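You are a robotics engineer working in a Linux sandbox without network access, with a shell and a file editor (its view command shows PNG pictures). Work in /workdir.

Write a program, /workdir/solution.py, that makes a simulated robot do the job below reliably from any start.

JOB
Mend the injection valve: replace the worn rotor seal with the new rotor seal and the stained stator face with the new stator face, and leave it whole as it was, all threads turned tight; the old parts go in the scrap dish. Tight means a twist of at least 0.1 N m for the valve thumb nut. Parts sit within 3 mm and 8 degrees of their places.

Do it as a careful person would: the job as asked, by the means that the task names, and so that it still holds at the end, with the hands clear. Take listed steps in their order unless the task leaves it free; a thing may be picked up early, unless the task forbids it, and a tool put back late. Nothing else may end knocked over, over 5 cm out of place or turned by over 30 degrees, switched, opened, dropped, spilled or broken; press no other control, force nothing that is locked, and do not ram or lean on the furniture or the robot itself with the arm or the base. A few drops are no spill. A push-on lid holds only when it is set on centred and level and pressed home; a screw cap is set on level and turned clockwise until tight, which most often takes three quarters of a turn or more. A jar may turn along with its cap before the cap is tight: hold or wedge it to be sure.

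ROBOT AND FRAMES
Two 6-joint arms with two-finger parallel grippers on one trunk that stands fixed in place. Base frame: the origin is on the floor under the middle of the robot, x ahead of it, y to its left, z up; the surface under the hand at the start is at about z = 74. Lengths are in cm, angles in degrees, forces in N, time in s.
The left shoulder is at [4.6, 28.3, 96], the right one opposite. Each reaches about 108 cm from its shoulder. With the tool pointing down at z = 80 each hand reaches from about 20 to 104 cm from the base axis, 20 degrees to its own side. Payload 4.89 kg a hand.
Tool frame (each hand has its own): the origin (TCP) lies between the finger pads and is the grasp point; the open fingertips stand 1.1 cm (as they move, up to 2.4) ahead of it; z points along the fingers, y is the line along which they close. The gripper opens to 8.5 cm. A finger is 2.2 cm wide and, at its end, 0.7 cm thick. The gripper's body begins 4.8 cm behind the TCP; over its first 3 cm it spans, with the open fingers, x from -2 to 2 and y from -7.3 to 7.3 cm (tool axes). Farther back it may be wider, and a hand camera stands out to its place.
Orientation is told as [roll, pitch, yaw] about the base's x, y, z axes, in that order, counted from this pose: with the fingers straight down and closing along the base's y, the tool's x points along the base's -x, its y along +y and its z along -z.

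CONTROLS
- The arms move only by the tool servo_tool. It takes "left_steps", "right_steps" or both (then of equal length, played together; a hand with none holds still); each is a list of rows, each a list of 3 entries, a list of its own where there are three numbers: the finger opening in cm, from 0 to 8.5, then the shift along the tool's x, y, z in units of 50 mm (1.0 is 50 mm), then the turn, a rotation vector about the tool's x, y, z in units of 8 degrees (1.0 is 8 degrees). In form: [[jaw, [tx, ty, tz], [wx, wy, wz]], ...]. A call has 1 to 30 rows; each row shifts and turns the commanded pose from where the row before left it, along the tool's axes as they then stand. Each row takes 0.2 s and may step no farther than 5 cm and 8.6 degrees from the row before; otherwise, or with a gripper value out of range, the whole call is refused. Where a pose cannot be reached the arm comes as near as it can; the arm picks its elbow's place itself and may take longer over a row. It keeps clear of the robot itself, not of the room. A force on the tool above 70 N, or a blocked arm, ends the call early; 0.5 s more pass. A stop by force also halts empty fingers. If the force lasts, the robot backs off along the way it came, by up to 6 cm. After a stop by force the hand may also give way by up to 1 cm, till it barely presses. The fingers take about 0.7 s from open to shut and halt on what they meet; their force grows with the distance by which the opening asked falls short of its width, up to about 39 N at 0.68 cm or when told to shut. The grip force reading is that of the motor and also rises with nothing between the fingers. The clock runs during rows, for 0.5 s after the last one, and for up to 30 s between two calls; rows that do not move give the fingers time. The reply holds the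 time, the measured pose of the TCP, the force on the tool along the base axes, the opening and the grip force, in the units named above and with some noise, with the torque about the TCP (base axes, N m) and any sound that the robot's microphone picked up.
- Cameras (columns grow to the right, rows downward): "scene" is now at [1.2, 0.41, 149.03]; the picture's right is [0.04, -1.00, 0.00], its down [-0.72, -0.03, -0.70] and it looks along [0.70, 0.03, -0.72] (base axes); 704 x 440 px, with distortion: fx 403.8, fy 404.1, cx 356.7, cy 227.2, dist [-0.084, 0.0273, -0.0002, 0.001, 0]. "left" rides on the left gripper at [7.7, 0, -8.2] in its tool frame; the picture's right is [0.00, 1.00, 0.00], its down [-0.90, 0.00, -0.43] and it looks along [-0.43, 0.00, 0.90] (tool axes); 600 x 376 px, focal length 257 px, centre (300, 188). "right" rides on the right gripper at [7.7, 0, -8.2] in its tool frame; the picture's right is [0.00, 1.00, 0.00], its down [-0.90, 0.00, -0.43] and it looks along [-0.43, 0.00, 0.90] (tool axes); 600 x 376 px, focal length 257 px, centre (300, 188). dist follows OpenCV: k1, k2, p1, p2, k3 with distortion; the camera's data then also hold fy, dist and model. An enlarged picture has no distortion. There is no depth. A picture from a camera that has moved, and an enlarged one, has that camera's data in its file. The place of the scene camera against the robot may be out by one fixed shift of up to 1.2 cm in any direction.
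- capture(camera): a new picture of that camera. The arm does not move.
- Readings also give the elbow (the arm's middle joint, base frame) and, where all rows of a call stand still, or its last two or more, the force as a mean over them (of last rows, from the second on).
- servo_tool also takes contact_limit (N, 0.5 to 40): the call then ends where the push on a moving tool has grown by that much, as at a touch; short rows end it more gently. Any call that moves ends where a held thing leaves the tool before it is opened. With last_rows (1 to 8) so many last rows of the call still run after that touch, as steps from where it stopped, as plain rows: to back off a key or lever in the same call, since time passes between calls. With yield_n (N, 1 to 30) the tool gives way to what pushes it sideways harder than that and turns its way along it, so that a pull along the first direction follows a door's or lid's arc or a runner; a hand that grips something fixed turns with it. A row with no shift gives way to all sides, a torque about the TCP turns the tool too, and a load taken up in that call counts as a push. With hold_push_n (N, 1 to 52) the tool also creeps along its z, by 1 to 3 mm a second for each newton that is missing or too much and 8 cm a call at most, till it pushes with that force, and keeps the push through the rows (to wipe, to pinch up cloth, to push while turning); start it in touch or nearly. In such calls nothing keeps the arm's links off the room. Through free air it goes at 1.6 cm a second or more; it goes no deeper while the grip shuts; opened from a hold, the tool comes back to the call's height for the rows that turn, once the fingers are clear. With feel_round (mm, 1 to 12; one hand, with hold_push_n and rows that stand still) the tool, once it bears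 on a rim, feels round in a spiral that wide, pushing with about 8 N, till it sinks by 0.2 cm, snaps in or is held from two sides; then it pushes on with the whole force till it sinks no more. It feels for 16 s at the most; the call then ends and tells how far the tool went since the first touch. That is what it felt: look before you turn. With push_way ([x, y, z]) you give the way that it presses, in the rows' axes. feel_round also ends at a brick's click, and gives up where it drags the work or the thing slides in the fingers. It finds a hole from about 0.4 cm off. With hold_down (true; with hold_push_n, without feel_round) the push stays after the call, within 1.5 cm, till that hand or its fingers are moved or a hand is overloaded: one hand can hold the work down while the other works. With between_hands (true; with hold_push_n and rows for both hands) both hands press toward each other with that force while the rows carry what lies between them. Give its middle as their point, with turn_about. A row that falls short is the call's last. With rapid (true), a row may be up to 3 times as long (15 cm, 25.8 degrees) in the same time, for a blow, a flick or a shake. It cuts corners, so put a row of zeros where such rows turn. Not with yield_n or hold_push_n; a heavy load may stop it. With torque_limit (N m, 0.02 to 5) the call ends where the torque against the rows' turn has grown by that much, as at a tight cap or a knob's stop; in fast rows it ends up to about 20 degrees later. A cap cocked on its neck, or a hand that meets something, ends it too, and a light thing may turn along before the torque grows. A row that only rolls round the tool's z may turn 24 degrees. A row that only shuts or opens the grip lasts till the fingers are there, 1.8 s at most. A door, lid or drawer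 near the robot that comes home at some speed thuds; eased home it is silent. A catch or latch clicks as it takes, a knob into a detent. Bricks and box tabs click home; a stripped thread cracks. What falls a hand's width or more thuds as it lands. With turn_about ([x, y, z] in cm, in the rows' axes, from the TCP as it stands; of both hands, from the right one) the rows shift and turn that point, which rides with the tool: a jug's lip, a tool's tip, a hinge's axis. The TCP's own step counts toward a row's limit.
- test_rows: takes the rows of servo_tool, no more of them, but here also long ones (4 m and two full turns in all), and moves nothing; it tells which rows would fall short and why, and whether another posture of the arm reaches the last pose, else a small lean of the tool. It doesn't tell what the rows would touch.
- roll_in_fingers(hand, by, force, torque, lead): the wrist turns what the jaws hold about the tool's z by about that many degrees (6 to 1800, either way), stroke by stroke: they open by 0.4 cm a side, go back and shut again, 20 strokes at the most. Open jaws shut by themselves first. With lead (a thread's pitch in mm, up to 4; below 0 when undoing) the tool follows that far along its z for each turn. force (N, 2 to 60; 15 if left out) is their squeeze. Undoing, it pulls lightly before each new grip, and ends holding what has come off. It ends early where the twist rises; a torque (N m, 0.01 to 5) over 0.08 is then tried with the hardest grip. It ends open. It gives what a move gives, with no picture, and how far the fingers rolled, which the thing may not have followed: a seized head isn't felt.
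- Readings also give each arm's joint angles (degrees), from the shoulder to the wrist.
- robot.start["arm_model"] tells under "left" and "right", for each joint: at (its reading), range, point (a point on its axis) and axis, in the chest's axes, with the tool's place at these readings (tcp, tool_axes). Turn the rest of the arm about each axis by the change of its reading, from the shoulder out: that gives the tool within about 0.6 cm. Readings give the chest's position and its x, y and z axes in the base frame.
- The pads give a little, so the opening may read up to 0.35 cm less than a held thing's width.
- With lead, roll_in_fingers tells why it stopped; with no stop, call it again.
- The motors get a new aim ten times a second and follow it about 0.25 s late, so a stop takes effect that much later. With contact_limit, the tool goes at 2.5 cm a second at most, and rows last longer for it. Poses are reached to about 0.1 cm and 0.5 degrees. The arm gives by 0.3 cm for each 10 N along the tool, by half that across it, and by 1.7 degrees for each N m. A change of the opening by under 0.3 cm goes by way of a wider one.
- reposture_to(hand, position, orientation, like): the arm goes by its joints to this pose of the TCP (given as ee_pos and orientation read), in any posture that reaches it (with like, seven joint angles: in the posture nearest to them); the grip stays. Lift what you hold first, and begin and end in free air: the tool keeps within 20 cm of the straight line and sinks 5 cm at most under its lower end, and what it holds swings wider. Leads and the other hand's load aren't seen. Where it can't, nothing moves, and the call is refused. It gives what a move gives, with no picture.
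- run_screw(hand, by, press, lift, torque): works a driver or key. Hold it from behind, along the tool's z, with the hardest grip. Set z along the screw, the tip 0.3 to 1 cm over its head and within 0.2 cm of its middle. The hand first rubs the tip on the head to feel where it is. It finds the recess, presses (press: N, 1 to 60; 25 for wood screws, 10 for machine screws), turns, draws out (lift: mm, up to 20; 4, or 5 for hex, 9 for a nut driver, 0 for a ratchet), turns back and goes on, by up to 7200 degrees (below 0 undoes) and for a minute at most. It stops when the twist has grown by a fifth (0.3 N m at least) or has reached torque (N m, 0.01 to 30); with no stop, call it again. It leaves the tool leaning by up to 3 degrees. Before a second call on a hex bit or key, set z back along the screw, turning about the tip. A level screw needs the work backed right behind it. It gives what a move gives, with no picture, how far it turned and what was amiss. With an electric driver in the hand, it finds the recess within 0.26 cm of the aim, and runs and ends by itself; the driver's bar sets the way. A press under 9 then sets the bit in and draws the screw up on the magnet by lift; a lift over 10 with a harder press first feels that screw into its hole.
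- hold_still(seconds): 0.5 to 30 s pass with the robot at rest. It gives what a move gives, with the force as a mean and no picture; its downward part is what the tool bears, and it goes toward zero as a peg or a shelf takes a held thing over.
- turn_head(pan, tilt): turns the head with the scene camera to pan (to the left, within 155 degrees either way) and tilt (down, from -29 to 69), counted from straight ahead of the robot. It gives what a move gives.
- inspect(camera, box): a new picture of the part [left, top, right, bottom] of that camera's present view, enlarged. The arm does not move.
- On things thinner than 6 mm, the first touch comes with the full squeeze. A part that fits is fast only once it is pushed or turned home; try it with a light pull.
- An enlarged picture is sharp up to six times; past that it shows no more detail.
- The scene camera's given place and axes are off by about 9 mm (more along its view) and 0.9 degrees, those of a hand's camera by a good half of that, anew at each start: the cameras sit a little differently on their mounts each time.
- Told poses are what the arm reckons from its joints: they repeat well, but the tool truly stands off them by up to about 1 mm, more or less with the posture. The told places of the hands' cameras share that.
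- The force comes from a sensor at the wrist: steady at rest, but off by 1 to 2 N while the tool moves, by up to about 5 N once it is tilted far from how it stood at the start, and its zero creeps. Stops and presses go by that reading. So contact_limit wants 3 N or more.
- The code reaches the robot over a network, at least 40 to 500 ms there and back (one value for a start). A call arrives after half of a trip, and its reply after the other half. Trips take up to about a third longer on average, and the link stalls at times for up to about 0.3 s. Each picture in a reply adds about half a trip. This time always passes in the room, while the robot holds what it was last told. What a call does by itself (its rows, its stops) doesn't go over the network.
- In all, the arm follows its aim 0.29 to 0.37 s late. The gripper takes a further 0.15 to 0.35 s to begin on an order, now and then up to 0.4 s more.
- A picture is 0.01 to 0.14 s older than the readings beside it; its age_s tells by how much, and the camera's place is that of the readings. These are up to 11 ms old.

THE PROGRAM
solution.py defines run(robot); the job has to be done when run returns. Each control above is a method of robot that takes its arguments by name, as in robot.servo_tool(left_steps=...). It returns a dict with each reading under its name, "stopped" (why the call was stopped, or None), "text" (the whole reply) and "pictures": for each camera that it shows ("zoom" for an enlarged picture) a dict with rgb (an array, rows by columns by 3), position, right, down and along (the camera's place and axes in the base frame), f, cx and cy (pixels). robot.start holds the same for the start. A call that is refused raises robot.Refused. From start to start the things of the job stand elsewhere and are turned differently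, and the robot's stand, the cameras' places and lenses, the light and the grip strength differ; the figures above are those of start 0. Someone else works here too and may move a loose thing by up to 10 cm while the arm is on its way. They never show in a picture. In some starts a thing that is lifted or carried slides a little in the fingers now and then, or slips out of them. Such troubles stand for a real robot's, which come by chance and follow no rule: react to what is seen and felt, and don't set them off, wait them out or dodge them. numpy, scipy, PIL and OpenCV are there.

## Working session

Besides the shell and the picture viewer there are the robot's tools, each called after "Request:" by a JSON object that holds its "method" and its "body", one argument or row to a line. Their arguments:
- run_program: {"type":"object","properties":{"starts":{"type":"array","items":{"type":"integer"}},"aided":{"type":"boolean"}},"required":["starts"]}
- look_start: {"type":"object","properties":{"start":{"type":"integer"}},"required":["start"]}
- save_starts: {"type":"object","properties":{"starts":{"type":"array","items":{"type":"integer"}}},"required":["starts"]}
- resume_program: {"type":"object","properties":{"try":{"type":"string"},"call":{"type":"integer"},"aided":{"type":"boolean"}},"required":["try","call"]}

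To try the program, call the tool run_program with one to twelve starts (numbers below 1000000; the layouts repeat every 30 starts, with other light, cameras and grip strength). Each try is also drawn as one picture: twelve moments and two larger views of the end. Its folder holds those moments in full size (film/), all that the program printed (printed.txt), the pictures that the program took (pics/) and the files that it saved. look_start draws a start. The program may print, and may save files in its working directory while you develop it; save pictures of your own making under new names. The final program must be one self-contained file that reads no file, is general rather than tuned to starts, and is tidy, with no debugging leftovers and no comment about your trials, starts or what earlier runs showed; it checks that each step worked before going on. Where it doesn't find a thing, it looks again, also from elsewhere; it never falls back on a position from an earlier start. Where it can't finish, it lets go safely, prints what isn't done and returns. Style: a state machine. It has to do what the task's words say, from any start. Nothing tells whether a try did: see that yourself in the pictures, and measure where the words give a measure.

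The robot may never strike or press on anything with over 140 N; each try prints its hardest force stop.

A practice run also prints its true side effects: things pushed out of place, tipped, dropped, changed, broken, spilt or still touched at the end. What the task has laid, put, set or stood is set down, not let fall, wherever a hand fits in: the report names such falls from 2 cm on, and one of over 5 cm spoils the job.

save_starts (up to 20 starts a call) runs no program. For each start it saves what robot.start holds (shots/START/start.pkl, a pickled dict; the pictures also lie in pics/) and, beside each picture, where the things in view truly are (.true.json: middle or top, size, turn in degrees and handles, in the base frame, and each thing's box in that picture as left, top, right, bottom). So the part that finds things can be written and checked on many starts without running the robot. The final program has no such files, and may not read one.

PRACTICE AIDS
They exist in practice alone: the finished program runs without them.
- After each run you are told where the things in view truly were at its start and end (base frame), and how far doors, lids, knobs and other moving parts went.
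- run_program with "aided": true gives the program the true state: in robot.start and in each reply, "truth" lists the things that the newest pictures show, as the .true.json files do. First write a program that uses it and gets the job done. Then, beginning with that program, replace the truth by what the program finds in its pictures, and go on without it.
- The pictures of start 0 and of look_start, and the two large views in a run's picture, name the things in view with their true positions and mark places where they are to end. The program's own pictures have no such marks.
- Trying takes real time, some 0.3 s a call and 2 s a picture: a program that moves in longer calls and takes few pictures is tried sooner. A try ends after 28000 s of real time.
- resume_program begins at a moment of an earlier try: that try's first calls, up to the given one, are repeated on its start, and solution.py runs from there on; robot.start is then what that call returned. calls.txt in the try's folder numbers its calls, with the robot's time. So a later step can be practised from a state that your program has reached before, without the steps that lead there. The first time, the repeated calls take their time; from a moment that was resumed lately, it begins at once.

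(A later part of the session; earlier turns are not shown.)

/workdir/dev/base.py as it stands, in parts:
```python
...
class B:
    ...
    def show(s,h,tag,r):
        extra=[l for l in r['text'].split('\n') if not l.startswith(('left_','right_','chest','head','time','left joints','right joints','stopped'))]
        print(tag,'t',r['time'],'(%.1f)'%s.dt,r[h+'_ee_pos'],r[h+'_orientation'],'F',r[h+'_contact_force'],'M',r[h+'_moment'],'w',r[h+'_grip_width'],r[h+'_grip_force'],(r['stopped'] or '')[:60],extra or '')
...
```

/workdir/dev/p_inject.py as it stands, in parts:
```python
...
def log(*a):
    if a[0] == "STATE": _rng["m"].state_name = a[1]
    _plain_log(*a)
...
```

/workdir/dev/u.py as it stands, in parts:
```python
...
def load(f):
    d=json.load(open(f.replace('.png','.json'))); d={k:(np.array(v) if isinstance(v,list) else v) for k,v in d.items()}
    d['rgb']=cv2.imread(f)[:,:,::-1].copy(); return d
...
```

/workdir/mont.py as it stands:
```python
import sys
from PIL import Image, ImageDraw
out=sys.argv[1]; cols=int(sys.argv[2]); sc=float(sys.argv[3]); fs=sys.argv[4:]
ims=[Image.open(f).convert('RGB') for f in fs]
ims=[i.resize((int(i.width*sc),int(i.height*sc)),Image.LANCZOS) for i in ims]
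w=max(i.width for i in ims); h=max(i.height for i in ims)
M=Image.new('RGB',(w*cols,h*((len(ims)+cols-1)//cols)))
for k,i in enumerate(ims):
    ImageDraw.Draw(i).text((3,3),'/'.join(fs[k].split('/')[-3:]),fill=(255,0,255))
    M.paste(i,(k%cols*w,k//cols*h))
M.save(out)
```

```bash
cd /workdir; grep -h INJECT runs/022_*/log.txt | cut -c8-90 | paste - - ; python mont.py /tmp/m.png 3 0.8 runs/022_start37/pics/{300,304,308}_zoom.png runs/022_start38/pics/{580,584,588}_zoom.png
```

```text
first thumb nut lay_aside [-9.9 -0.  80.4]	stator lift_off [-0.   0.  90.8]
second thumb nut lay_aside [-10.1   5.5  90.9]	stator lift_off [-0.   0.  88.1]
second thumb nut lay_aside [-9.6 -5.4 77.9]	stator lift_off [ 0.  -0.  87.3]
new rotor seal fit [-8.9 11.9 90.8]	new stator face fit [-3.5  6.8 90.9]
stator fit [ 0.  -0.  86.6]	second thumb nut lay_aside [-9.5 -5.2 80.4]
new rotor seal pick_up [-16.3   7.8  82.5]	new stator face fit [-0.   0.  86.1]
first thumb nut lay_aside [-10.    0.3  82.9]	stator lift_off [-0.   0.  87.5]
stator lay_aside [ -8.3 -13.   82.6]	worn rotor seal lift_off [ 0.1 -0.  85.7]
new rotor seal fit [-5.2  1.1 90.9]	new stator face fit [ 0.  0. 87.]
second thumb nut lay_aside [-8.8 -4.7 90.9]	stator lift_off [ 0.  -0.  89.9]
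stained stator face discard [  4.4 -20.9  90.8]	worn rotor seal lift_off [-0.  -0.  88.4]
new rotor seal fit [ 5.7 -0.4 90.8]	first thumb nut lay_aside [-10.    0.1  78.9]
second thumb nut lay_aside [-9.7 -5.4 80.4]	stained stator face discard [  4.3 -20.6  91.3]
worn rotor seal lift_off [ 0.  -0.  88.9]	new stator face pick_up [-5.4 22.1 90.8]
```

View /tmp/m.png

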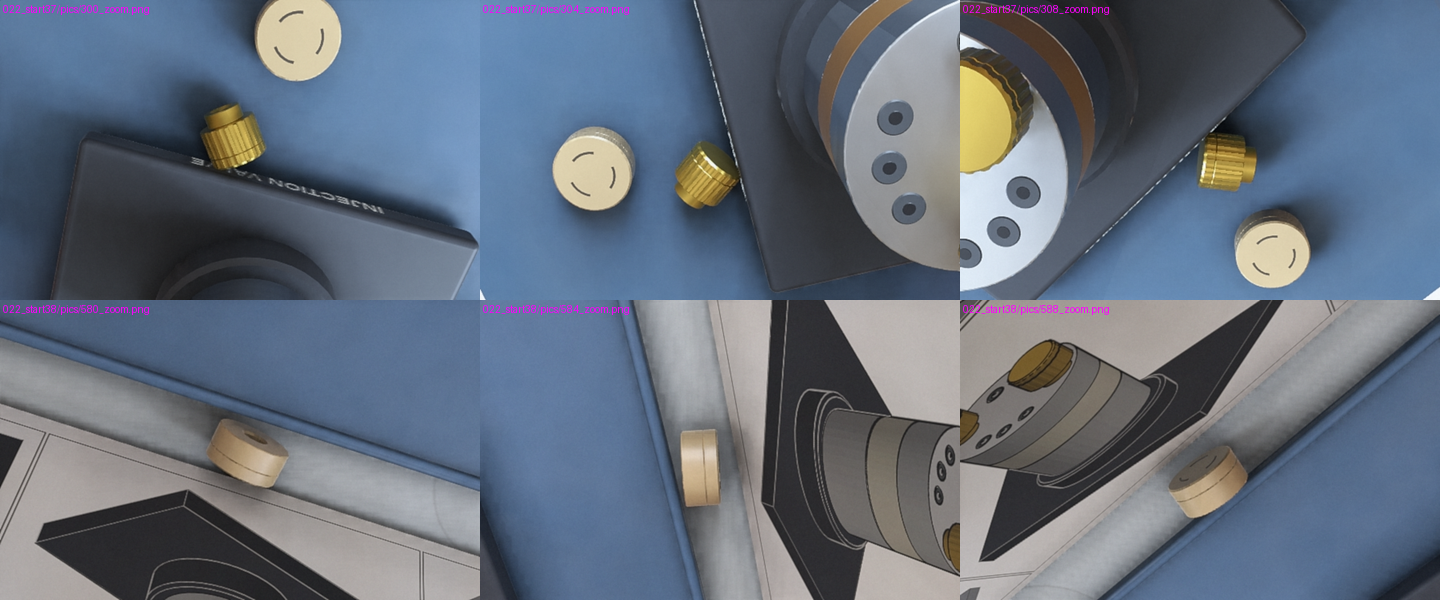

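```bash
cd /workdir; cat > dev/show.sh <<'E'
#!/bin/bash
# show.sh RUN_start PATTERN NTH LINES [exclude]
awk -v n=$3 "/$2/{c++} c>=n" runs/$1/log.txt | grep -v -E "${5:-^    \.|look|bore}" | sed 's/np.float64//g; s/array//g; s/stopped in row/STOP/; s/the force on the tool changed.*//' | head -$4 | cut -c1-175
E
chmod +x dev/show.sh; grep -n -E "TRUE valve stator|STATE (found|pick_up|lift_off|stand_up|find_valve)|awkward|^SETBACK the stain" runs/022_start32/log.txt | sed -n '1,32p' | sed 's/np.float64//g' | cut -c1-150; echo; dev/show.sh 022_start32 INJECT 1 26
```

```text
6:      TRUE valve stator [66.5, 5.0, 84.5] -90.0 0
221:STATE found second thumb nut left
222:STATE pick_up second thumb nut left
259:STATE found second thumb nut left
260:STATE pick_up second thumb nut left
290:STATE found second thumb nut left
291:STATE pick_up second thumb nut left
292:  awkward [((1.2), 0, 0, (3.4, 2.0))]
302:STATE stand_up second thumb nut left
350:STATE found second thumb nut left
351:STATE pick_up second thumb nut left
376:STATE lift_off stator left
3219:      TRUE valve stator [70.3, 4.2, 84.5] -61.0 0
3426:STATE found stator left
3427:STATE pick_up stator left
3438:      TRUE valve stator [70.2, 4.3, 85.7] -61.0 0
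3443:      TRUE valve stator [70.2, 4.3, 89.6] -61.0 0
3446:      TRUE valve stator [58.9, -8.4, 78.5] -76.0 0
3453:STATE lift_off stained stator face left
3455:      TRUE valve stator [58.9, -8.4, 75.5] -76.0 0
3463:SETBACK the stained stator face is not seen on the valve
3464:STATE find_valve stained stator face left
3471:STATE lift_off stained stator face left
3505:STATE lift_off worn rotor seal left
3541:STATE found new rotor seal left
3542:STATE pick_up new rotor seal left
3584:STATE found new rotor seal left
3585:STATE pick_up new rotor seal left
3623:STATE found new stator face left
3624:STATE pick_up new stator face left
3661:STATE found new stator face left
3662:STATE pick_up new stator face left

INJECT second thumb nut lay_aside [-9.6 -5.4 77.9]
SETBACK the second thumb nut was dropped on purpose
STATE search second thumb nut left
      TRUE valve thumb nut [56.9, -0.4, 75.5] 57.0 0
  leads second thumb nut [(1.83, ([56.7, -0.3])), (0.76, ([54.9,  4.9])), (0.32, ([50.2, 26.9])), (1.84, ([56.7, -0.3])), (0.79, ([54.9,  4.9]))]
  lie [56.99 -0.34 75.72] [-0.06  0.01  1.  ] rating 1.40
STATE found second thumb nut left
STATE pick_up second thumb nut left
  room 1.6 1.2 38
      TRUE valve thumb nut [56.9, -0.4, 76.7] 57.0 0
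  ingrip second thumb nut [ 0.05  0.01 -0.04] spin -0.0 tilt 0.0 share 1.00 marks 0.00
SETBACK the second thumb nut slipped out
STATE search second thumb nut left
      TRUE valve thumb nut [53.6, -2.0, 75.5] -174.0 180
  leads second thumb nut [(1.53, ([53.1, -2. ])), (0.77, ([54.9,  4.9])), (0.32, ([50.2, 26.9])), (1.54, ([53.1, -2. ])), (0.8, ([54.9,  4.9]))]
  lie [53.63 -2.   75.29] [ 0.03 -0.03 -1.  ] rating 1.77
STATE found second thumb nut left
STATE pick_up second thumb nut left
  room 1.6 1.2 90
SETBACK the second thumb nut is not where it was
STATE next_step second thumb nut left
STATE approach second thumb nut left
  lie [53.63 -1.99 75.26] [ 0.02 -0.04 -1.  ] rating 1.75
STATE found second thumb nut left
STATE pick_up second thumb nut left
  awkward [((1.2), 0, 0, (3.4, 2.0))]
```

```bash
cd /workdir; sed -n '3150,3222p' runs/022_start32/log.txt | grep -v -E "  look|bore" | sed 's/np.float64//g; s/array//g' | cut -c1-170 | tail -32; grep -E "^    \." runs/022_*/log.txt | awk '{for(i=1;i<=NF;i++) if($i=="F"){a=$(i+1);b=$(i+2);c=$(i+3); gsub(/[\[\],]/,"",a);gsub(/[\[\],]/,"",b);gsub(/[\[\],]/,"",c); if (a*a+b*b+c*c>100) print}}' | cut -c6-170 | head -20
```

```text
  lie [65.16 11.35 78.86] [0.01 1.   0.07] rating 0.34
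    .l t4002 n2  [62.75, 9.47, 90.96] [-0.1, 0.0, -109.6] e [-0.02 -0.02 -0.01] F [-1.2, 1.1, 1.2] Mz -0.03 w 8.51
    .l t4006 n15  [80.3, 39.25, 90.93] [-0.1, -0.1, 8.0] e [ 0.05  0.08 -0.04] F [-1.1, 1.1, 1.2] Mz -0.02 w 8.51
    .l t4007 n3  [80.29, 39.21, 83.6] [-0.1, -0.1, 8.5] e [0.04 0.04 0.03] F [-1.2, 1.3, 1.9] Mz -0.02 w 8.51
    .l t4010 n3  [80.25, 39.19, 90.97] [-0.1, -0.1, 8.5] e [-0.01  0.01  0.  ] F [-0.8, 1.0, 1.1] Mz -0.03 w 8.51
    .l t4012 n6  [80.25, 39.18, 90.97] [0.3, 0.0, -112.1] e [-0.01 -0.    0.  ] F [-1.2, 1.2, 1.3] Mz -0.04 w 8.51
    .l t4013 n1  [80.25, 39.19, 90.99] [0.3, 0.0, -111.8] e [-0.    0.02  0.02] F [-1.3, 0.9, 1.1] Mz -0.03 w 8.51
    .l t4014 n3  [80.27, 39.21, 83.55] [0.1, -0.1, -111.8] e [ 0.02  0.04 -0.02] F [-1.3, 1.1, 1.9] Mz -0.03 w 8.51
    .l t4017 n3  [80.24, 39.2, 90.98] [0.1, -0.1, -111.8] e [-0.02  0.02  0.01] F [-1.4, 1.3, 1.1] Mz -0.05 w 8.51
    .l t4020 n11  [80.27, 39.19, 90.93] [0.0, -0.1, 128.4] e [ 0.02  0.   -0.04] F [-1.3, 1.2, 1.2] Mz -0.04 w 8.51
    .l t4021 n1  [80.24, 39.19, 90.92] [0.0, 0.0, 128.2] e [-0.01  0.02 -0.05] F [-1.6, 1.2, 1.5] Mz -0.03 w 8.51
    .l t4022 n3  [80.26, 39.18, 83.61] [0.0, -0.1, 128.2] e [0.01 0.01 0.04] F [-1.3, 0.8, 1.8] Mz -0.04 w 8.51
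  lie [81.76 35.93 76.92] [-0.95 -0.1   0.29] rating 0.45
    .l t4027 n3  [80.23, 39.19, 91.0] [-0.1, 0.0, 128.2] e [-0.03  0.02  0.03] F [-1.2, 1.2, 1.0] Mz -0.05 w 8.51
    .l t4031 n19  [49.39, 5.04, 98.88] [0.1, 0.1, -26.8] e [-0.05 -0.08 -0.09] F [-1.2, 1.0, 1.1] Mz -0.04 w 8.51
  leads stator [(0.85, ([ 60.9, -31. ])), (0.78, ([80.1, 27.6])), (0.75, ([80.1, 37.1])), (0.74, ([ 62.5, -36.8]))]
    .l t4035 n14  [60.96, -30.93, 84.32] [0.1, -0.1, -44.6] e [ 0.05  0.03 -0.02] F [-1.7, 1.4, 1.6] Mz -0.02 w 8.51
    .l t4036 n1  [60.98, -30.89, 83.54] [0.0, -0.1, -44.5] e [ 0.07  0.07 -0.03] F [-1.0, 1.4, 1.9] Mz -0.04 w 8.51
    .l t4039 n1  [60.98, -30.92, 84.28] [0.0, -0.1, -44.5] e [ 0.05  0.02 -0.09] F [-1.1, 1.2, 1.5] Mz -0.04 w 8.51
    .l t4041 n6  [60.95, -30.95, 84.29] [-0.1, -0.1, -164.7] e [ 0.01 -0.01 -0.06] F [-1.6, 1.4, 1.5] Mz -0.03 w 8.51
    .l t4042 n1  [60.96, -30.95, 84.32] [-0.1, -0.1, -164.4] e [ 0.05  0.01 -0.02] F [-1.6, 1.5, 1.0] Mz -0.05 w 8.51
    .l t4043 n1  [60.95, -30.92, 83.59] [-0.1, -0.1, -164.4] e [0.04 0.04 0.02] F [-0.8, 1.2, 1.8] Mz -0.02 w 8.51
    .l t4045 n1  [60.95, -30.94, 84.33] [-0.1, -0.1, -164.4] e [ 0.03  0.01 -0.03] F [-1.2, 1.1, 1.4] Mz -0.05 w 8.51
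    .l t4048 n11  [60.95, -30.98, 84.31] [0.2, 0.1, 75.4] e [ 0.02 -0.03 -0.04] F [-1.4, 1.2, 1.7] Mz -0.02 w 8.51
    .l t4049 n1  [60.94, -30.99, 84.31] [0.2, 0.1, 75.2] e [ 0.03 -0.03 -0.03] F [-1.3, 1.2, 1.4] Mz -0.04 w 8.51
    .l t4050 n1  [60.91, -30.97, 83.55] [0.2, 0.1, 75.2] e [-0.   -0.01 -0.02] F [-1.4, 1.1, 1.8] Mz -0.02 w 8.51
  lie [ 63.41 -31.28  77.03] [-0.02  0.99 -0.11] rating 0.25
    .l t4054 n1  [60.92, -30.96, 84.29] [0.2, 0.1, 75.2] e [ 0.01  0.   -0.04] F [-1.0, 1.2, 1.3] Mz -0.05 w 8.51
    .l t4060 n24  [79.95, 37.09, 91.23] [-0.1, 0.1, 6.7] e [-0.16  0.02  0.26] F [-1.6, 0.5, 1.6] Mz -0.03 w 8.51
    .l t4061 n3  [79.93, 37.11, 83.75] [0.0, 0.1, 6.6] e [-0.18  0.04  0.18] F [-1.3, 0.8, 2.2] Mz -0.02 w 8.51
      TRUE valve stator [70.3, 4.2, 84.5] -61.0 0
      TRUE stained stator face [70.3, 4.3, 82.6] -61.0 0
022_start30/log.txt:    .l t181 n4  [76.44, 2.1, 88.7] [0.0, -0.2, 130.0] e [-0.01  0.01 -0.47] F [0.6, -0.8, -10.8] Mz 0.01 w 1.95
022_start30/log.txt:    .l t194 n4  [76.47, 2.09, 88.79] [0.1, -0.2, 129.9] e [ 0.02  0.   -0.47] F [-0.3, -0.4, -11.2] Mz 0.03 w 1.95
022_start30/log.txt:    .l t207 n4  [76.45, 2.07, 88.89] [-0.1, -0.1, 129.8] e [-0.   -0.02 -0.45] F [0.2, -0.4, -10.5] Mz 0.02 w 1.99
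022_start30/log.txt:    .l t219 n4  [76.45, 2.07, 88.92] [-0.1, -0.2, 129.8] e [-0.   -0.02 -0.5 ] F [-0.2, -0.5, -13.8] Mz 0.01 w 1.95
022_start30/log.txt:    .l t330 n4  [76.45, -2.13, 88.41] [-0.2, 0.2, 127.0] e [-0.01 -0.   -0.51] F [-0.2, -0.5, -13.3] Mz 0.03 w 1.95
022_start30/log.txt:    .l t342 n4  [76.47, -2.11, 88.55] [0.0, 0.1, 127.1] e [ 0.01  0.02 -0.46] F [-0.1, -0.8, -12.8] Mz -0.01 w 1.95
022_start30/log.txt:    .l t355 n4  [76.48, -2.14, 88.63] [-0.1, 0.1, 127.2] e [ 0.02 -0.01 -0.46] F [-0.1, -0.8, -10.8] Mz 0.01 w 1.95
022_start30/log.txt:    .l t368 n4  [76.48, -2.14, 88.69] [-0.1, 0.2, 127.1] e [ 0.02 -0.01 -0.48] F [-0.2, -0.8, -10.9] Mz 0.02 w 1.95
022_start30/log.txt:    .l t381 n4  [76.47, -2.14, 88.77] [-0.1, 0.1, 127.2] e [ 0.01 -0.01 -0.49] F [-0.3, -0.4, -11.1] Mz 0.01 w 1.95
022_start30/log.txt:    .l t393 n4  [76.47, -2.09, 88.83] [0.0, 0.1, 127.1] e [ 0.01  0.04 -0.51] F [0.4, 0.0, -13.6] Mz -0.05 w 1.95
022_start30/log.txt:    .l t406 n4  [76.5, -2.15, 88.87] [-0.2, -0.1, 127.2] e [ 0.04 -0.02 -0.55] F [-0.3, -1.0, -13.1] Mz 0.03 w 1.95
022_start31/log.txt:    .l t124 n4  [71.5, 7.11, 88.43] [0.0, -0.2, 132.0] e [ 0.02 -0.01 -0.45] F [-0.4, -0.6, -14.4] Mz 0.05 w 1.95
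022_start31/log.txt:    .l t136 n4  [71.5, 7.14, 88.51] [0.0, 0.1, 132.1] e [ 0.02  0.02 -0.46] F [-0.8, -0.2, -11.4] Mz 0.05 w 1.95
022_start31/log.txt:    .l t148 n4  [71.48, 7.14, 88.6] [-0.1, -0.2, 132.1] e [ 0.    0.02 -0.45] F [-0.6, -0.7, -11.9] Mz 0.03 w 1.99
022_start31/log.txt:    .l t160 n4  [71.51, 7.12, 88.65] [0.1, -0.1, 132.2] e [ 0.03 -0.   -0.48] F [0.1, -0.7, -14.1] Mz 0.02 w 1.95
022_start31/log.txt:    .l t171 n4  [71.51, 7.13, 88.75] [0.0, -0.2, 132.1] e [ 0.03  0.01 -0.47] F [-0.3, -0.6, -11.4] Mz 0.04 w 1.95
022_start31/log.txt:    .l t183 n4  [71.49, 7.15, 88.83] [-0.1, -0.1, 132.4] e [ 0.01  0.03 -0.47] F [-0.4, -0.6, -11.3] Mz 0.03 w 1.99
022_start31/log.txt:    .l t194 n4  [71.52, 7.13, 88.87] [0.1, 0.0, 132.3] e [ 0.04  0.01 -0.51] F [-0.7, -0.9, -13.8] Mz 0.04 w 1.95
022_start31/log.txt:    .l t242 n4  [71.49, 2.89, 88.42] [-0.2, 0.0, 129.2] e [-0.01 -0.01 -0.46] F [-1.3, -0.2, -10.7] Mz 0.03 w 1.95
022_start31/log.txt:    .l t254 n4  [71.52, 2.92, 88.49] [0.0, -0.2, 129.2] e [ 0.02  0.02 -0.48] F [-1.4, -1.1, -11.4] Mz 0.01 w 1.95
```

```bash
cd /workdir; cat runs/02[12]_*/log.txt runs/018_*/log.txt | grep "  bench" | python -c "
import sys,re,numpy as np
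for l in sys.stdin:
    n=[float(x) for x in re.findall(r'-?\d+\.?\d*(?:e-?\d+)?',l)]
    print('(%.1f %.1f %.1f | %.1f %.1f)'%(n[0]-n[4]+3,n[1]-n[5],n[3],n[7]-n[4]-4.5,n[8]-n[5]+19.5),end=' ')
"; ls shots | head -30 | tr '\n' ' '; python - <<'E'
import json,glob
for f in sorted(glob.glob('/workdir/shots/*/pics/*scene.true.json'))[:15]:
    t=json.load(open(f)); t=t if isinstance(t,list) else t.get('things',t)
    v=[x for x in t if x['name']=='valve stator'][0]['centre']
    for x in t:
        if 'leaf' in x['name'] or 'sheet' in x['name'] or 'card' in x['name']: print(x['name'],[round(a-b,1) for a,b in zip(x['centre'],v)],x.get('size'),x.get('yaw'),x.get('tilt'))
E
```

```text
(0.4 -0.1 90.6 | -0.0 0.4) (0.3 -0.3 90.8 | -0.0 0.0) (0.3 -0.1 90.1 | -0.4 0.3) (-0.1 0.4 89.4 | -0.8 -0.3) (-0.1 0.5 89.1 | -1.0 0.0) (0.4 0.4 88.5 | -1.1 0.4) (0.1 0.7 88.6 | -1.1 0.1) (0.2 0.3 88.6 | -1.3 0.6) (0.1 0.0 90.3 | -0.5 0.2) (-0.1 0.5 89.5 | -0.9 -0.2) (-0.1 0.0 90.0 | -0.6 -0.1) (0.4 -0.2 90.7 | -0.1 0.4) (-0.1 -0.2 89.5 | -0.8 -0.6) (-0.9 0.0 90.4 | -1.2 -0.3) (0.3 -0.3 90.8 | 0.0 0.0) (0.3 -0.1 90.2 | -0.4 0.3) (-0.2 0.4 89.4 | -0.8 -0.3) (-0.1 0.5 89.1 | -1.0 0.0) (0.2 0.6 89.3 | -1.0 0.5) (-0.2 -0.0 88.8 | -0.8 -0.4) (0.1 -0.2 90.6 | -0.3 0.1) (0.4 0.1 88.8 | -1.1 0.8) (-0.0 -0.2 90.8 | -0.2 -0.2) (0.0 0.2 89.0 | -0.8 -0.1) (0.4 -0.1 90.7 | -0.1 0.6) (0.2 -0.2 90.1 | -0.4 0.3) 0 1 10 11 12 13 14 2 3 4 5 6 7 8 9 injection valve leaflet [25.4, 11.8, 2.8] [42.0, 19.3, 26.5] -89.0 0
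injection valve leaflet [24.9, 1.1, 2.8] [42.0, 19.3, 26.5] -92.0 0
injection valve leaflet [25.0, -2.2, 2.8] [42.0, 19.3, 26.5] -91.0 0
```

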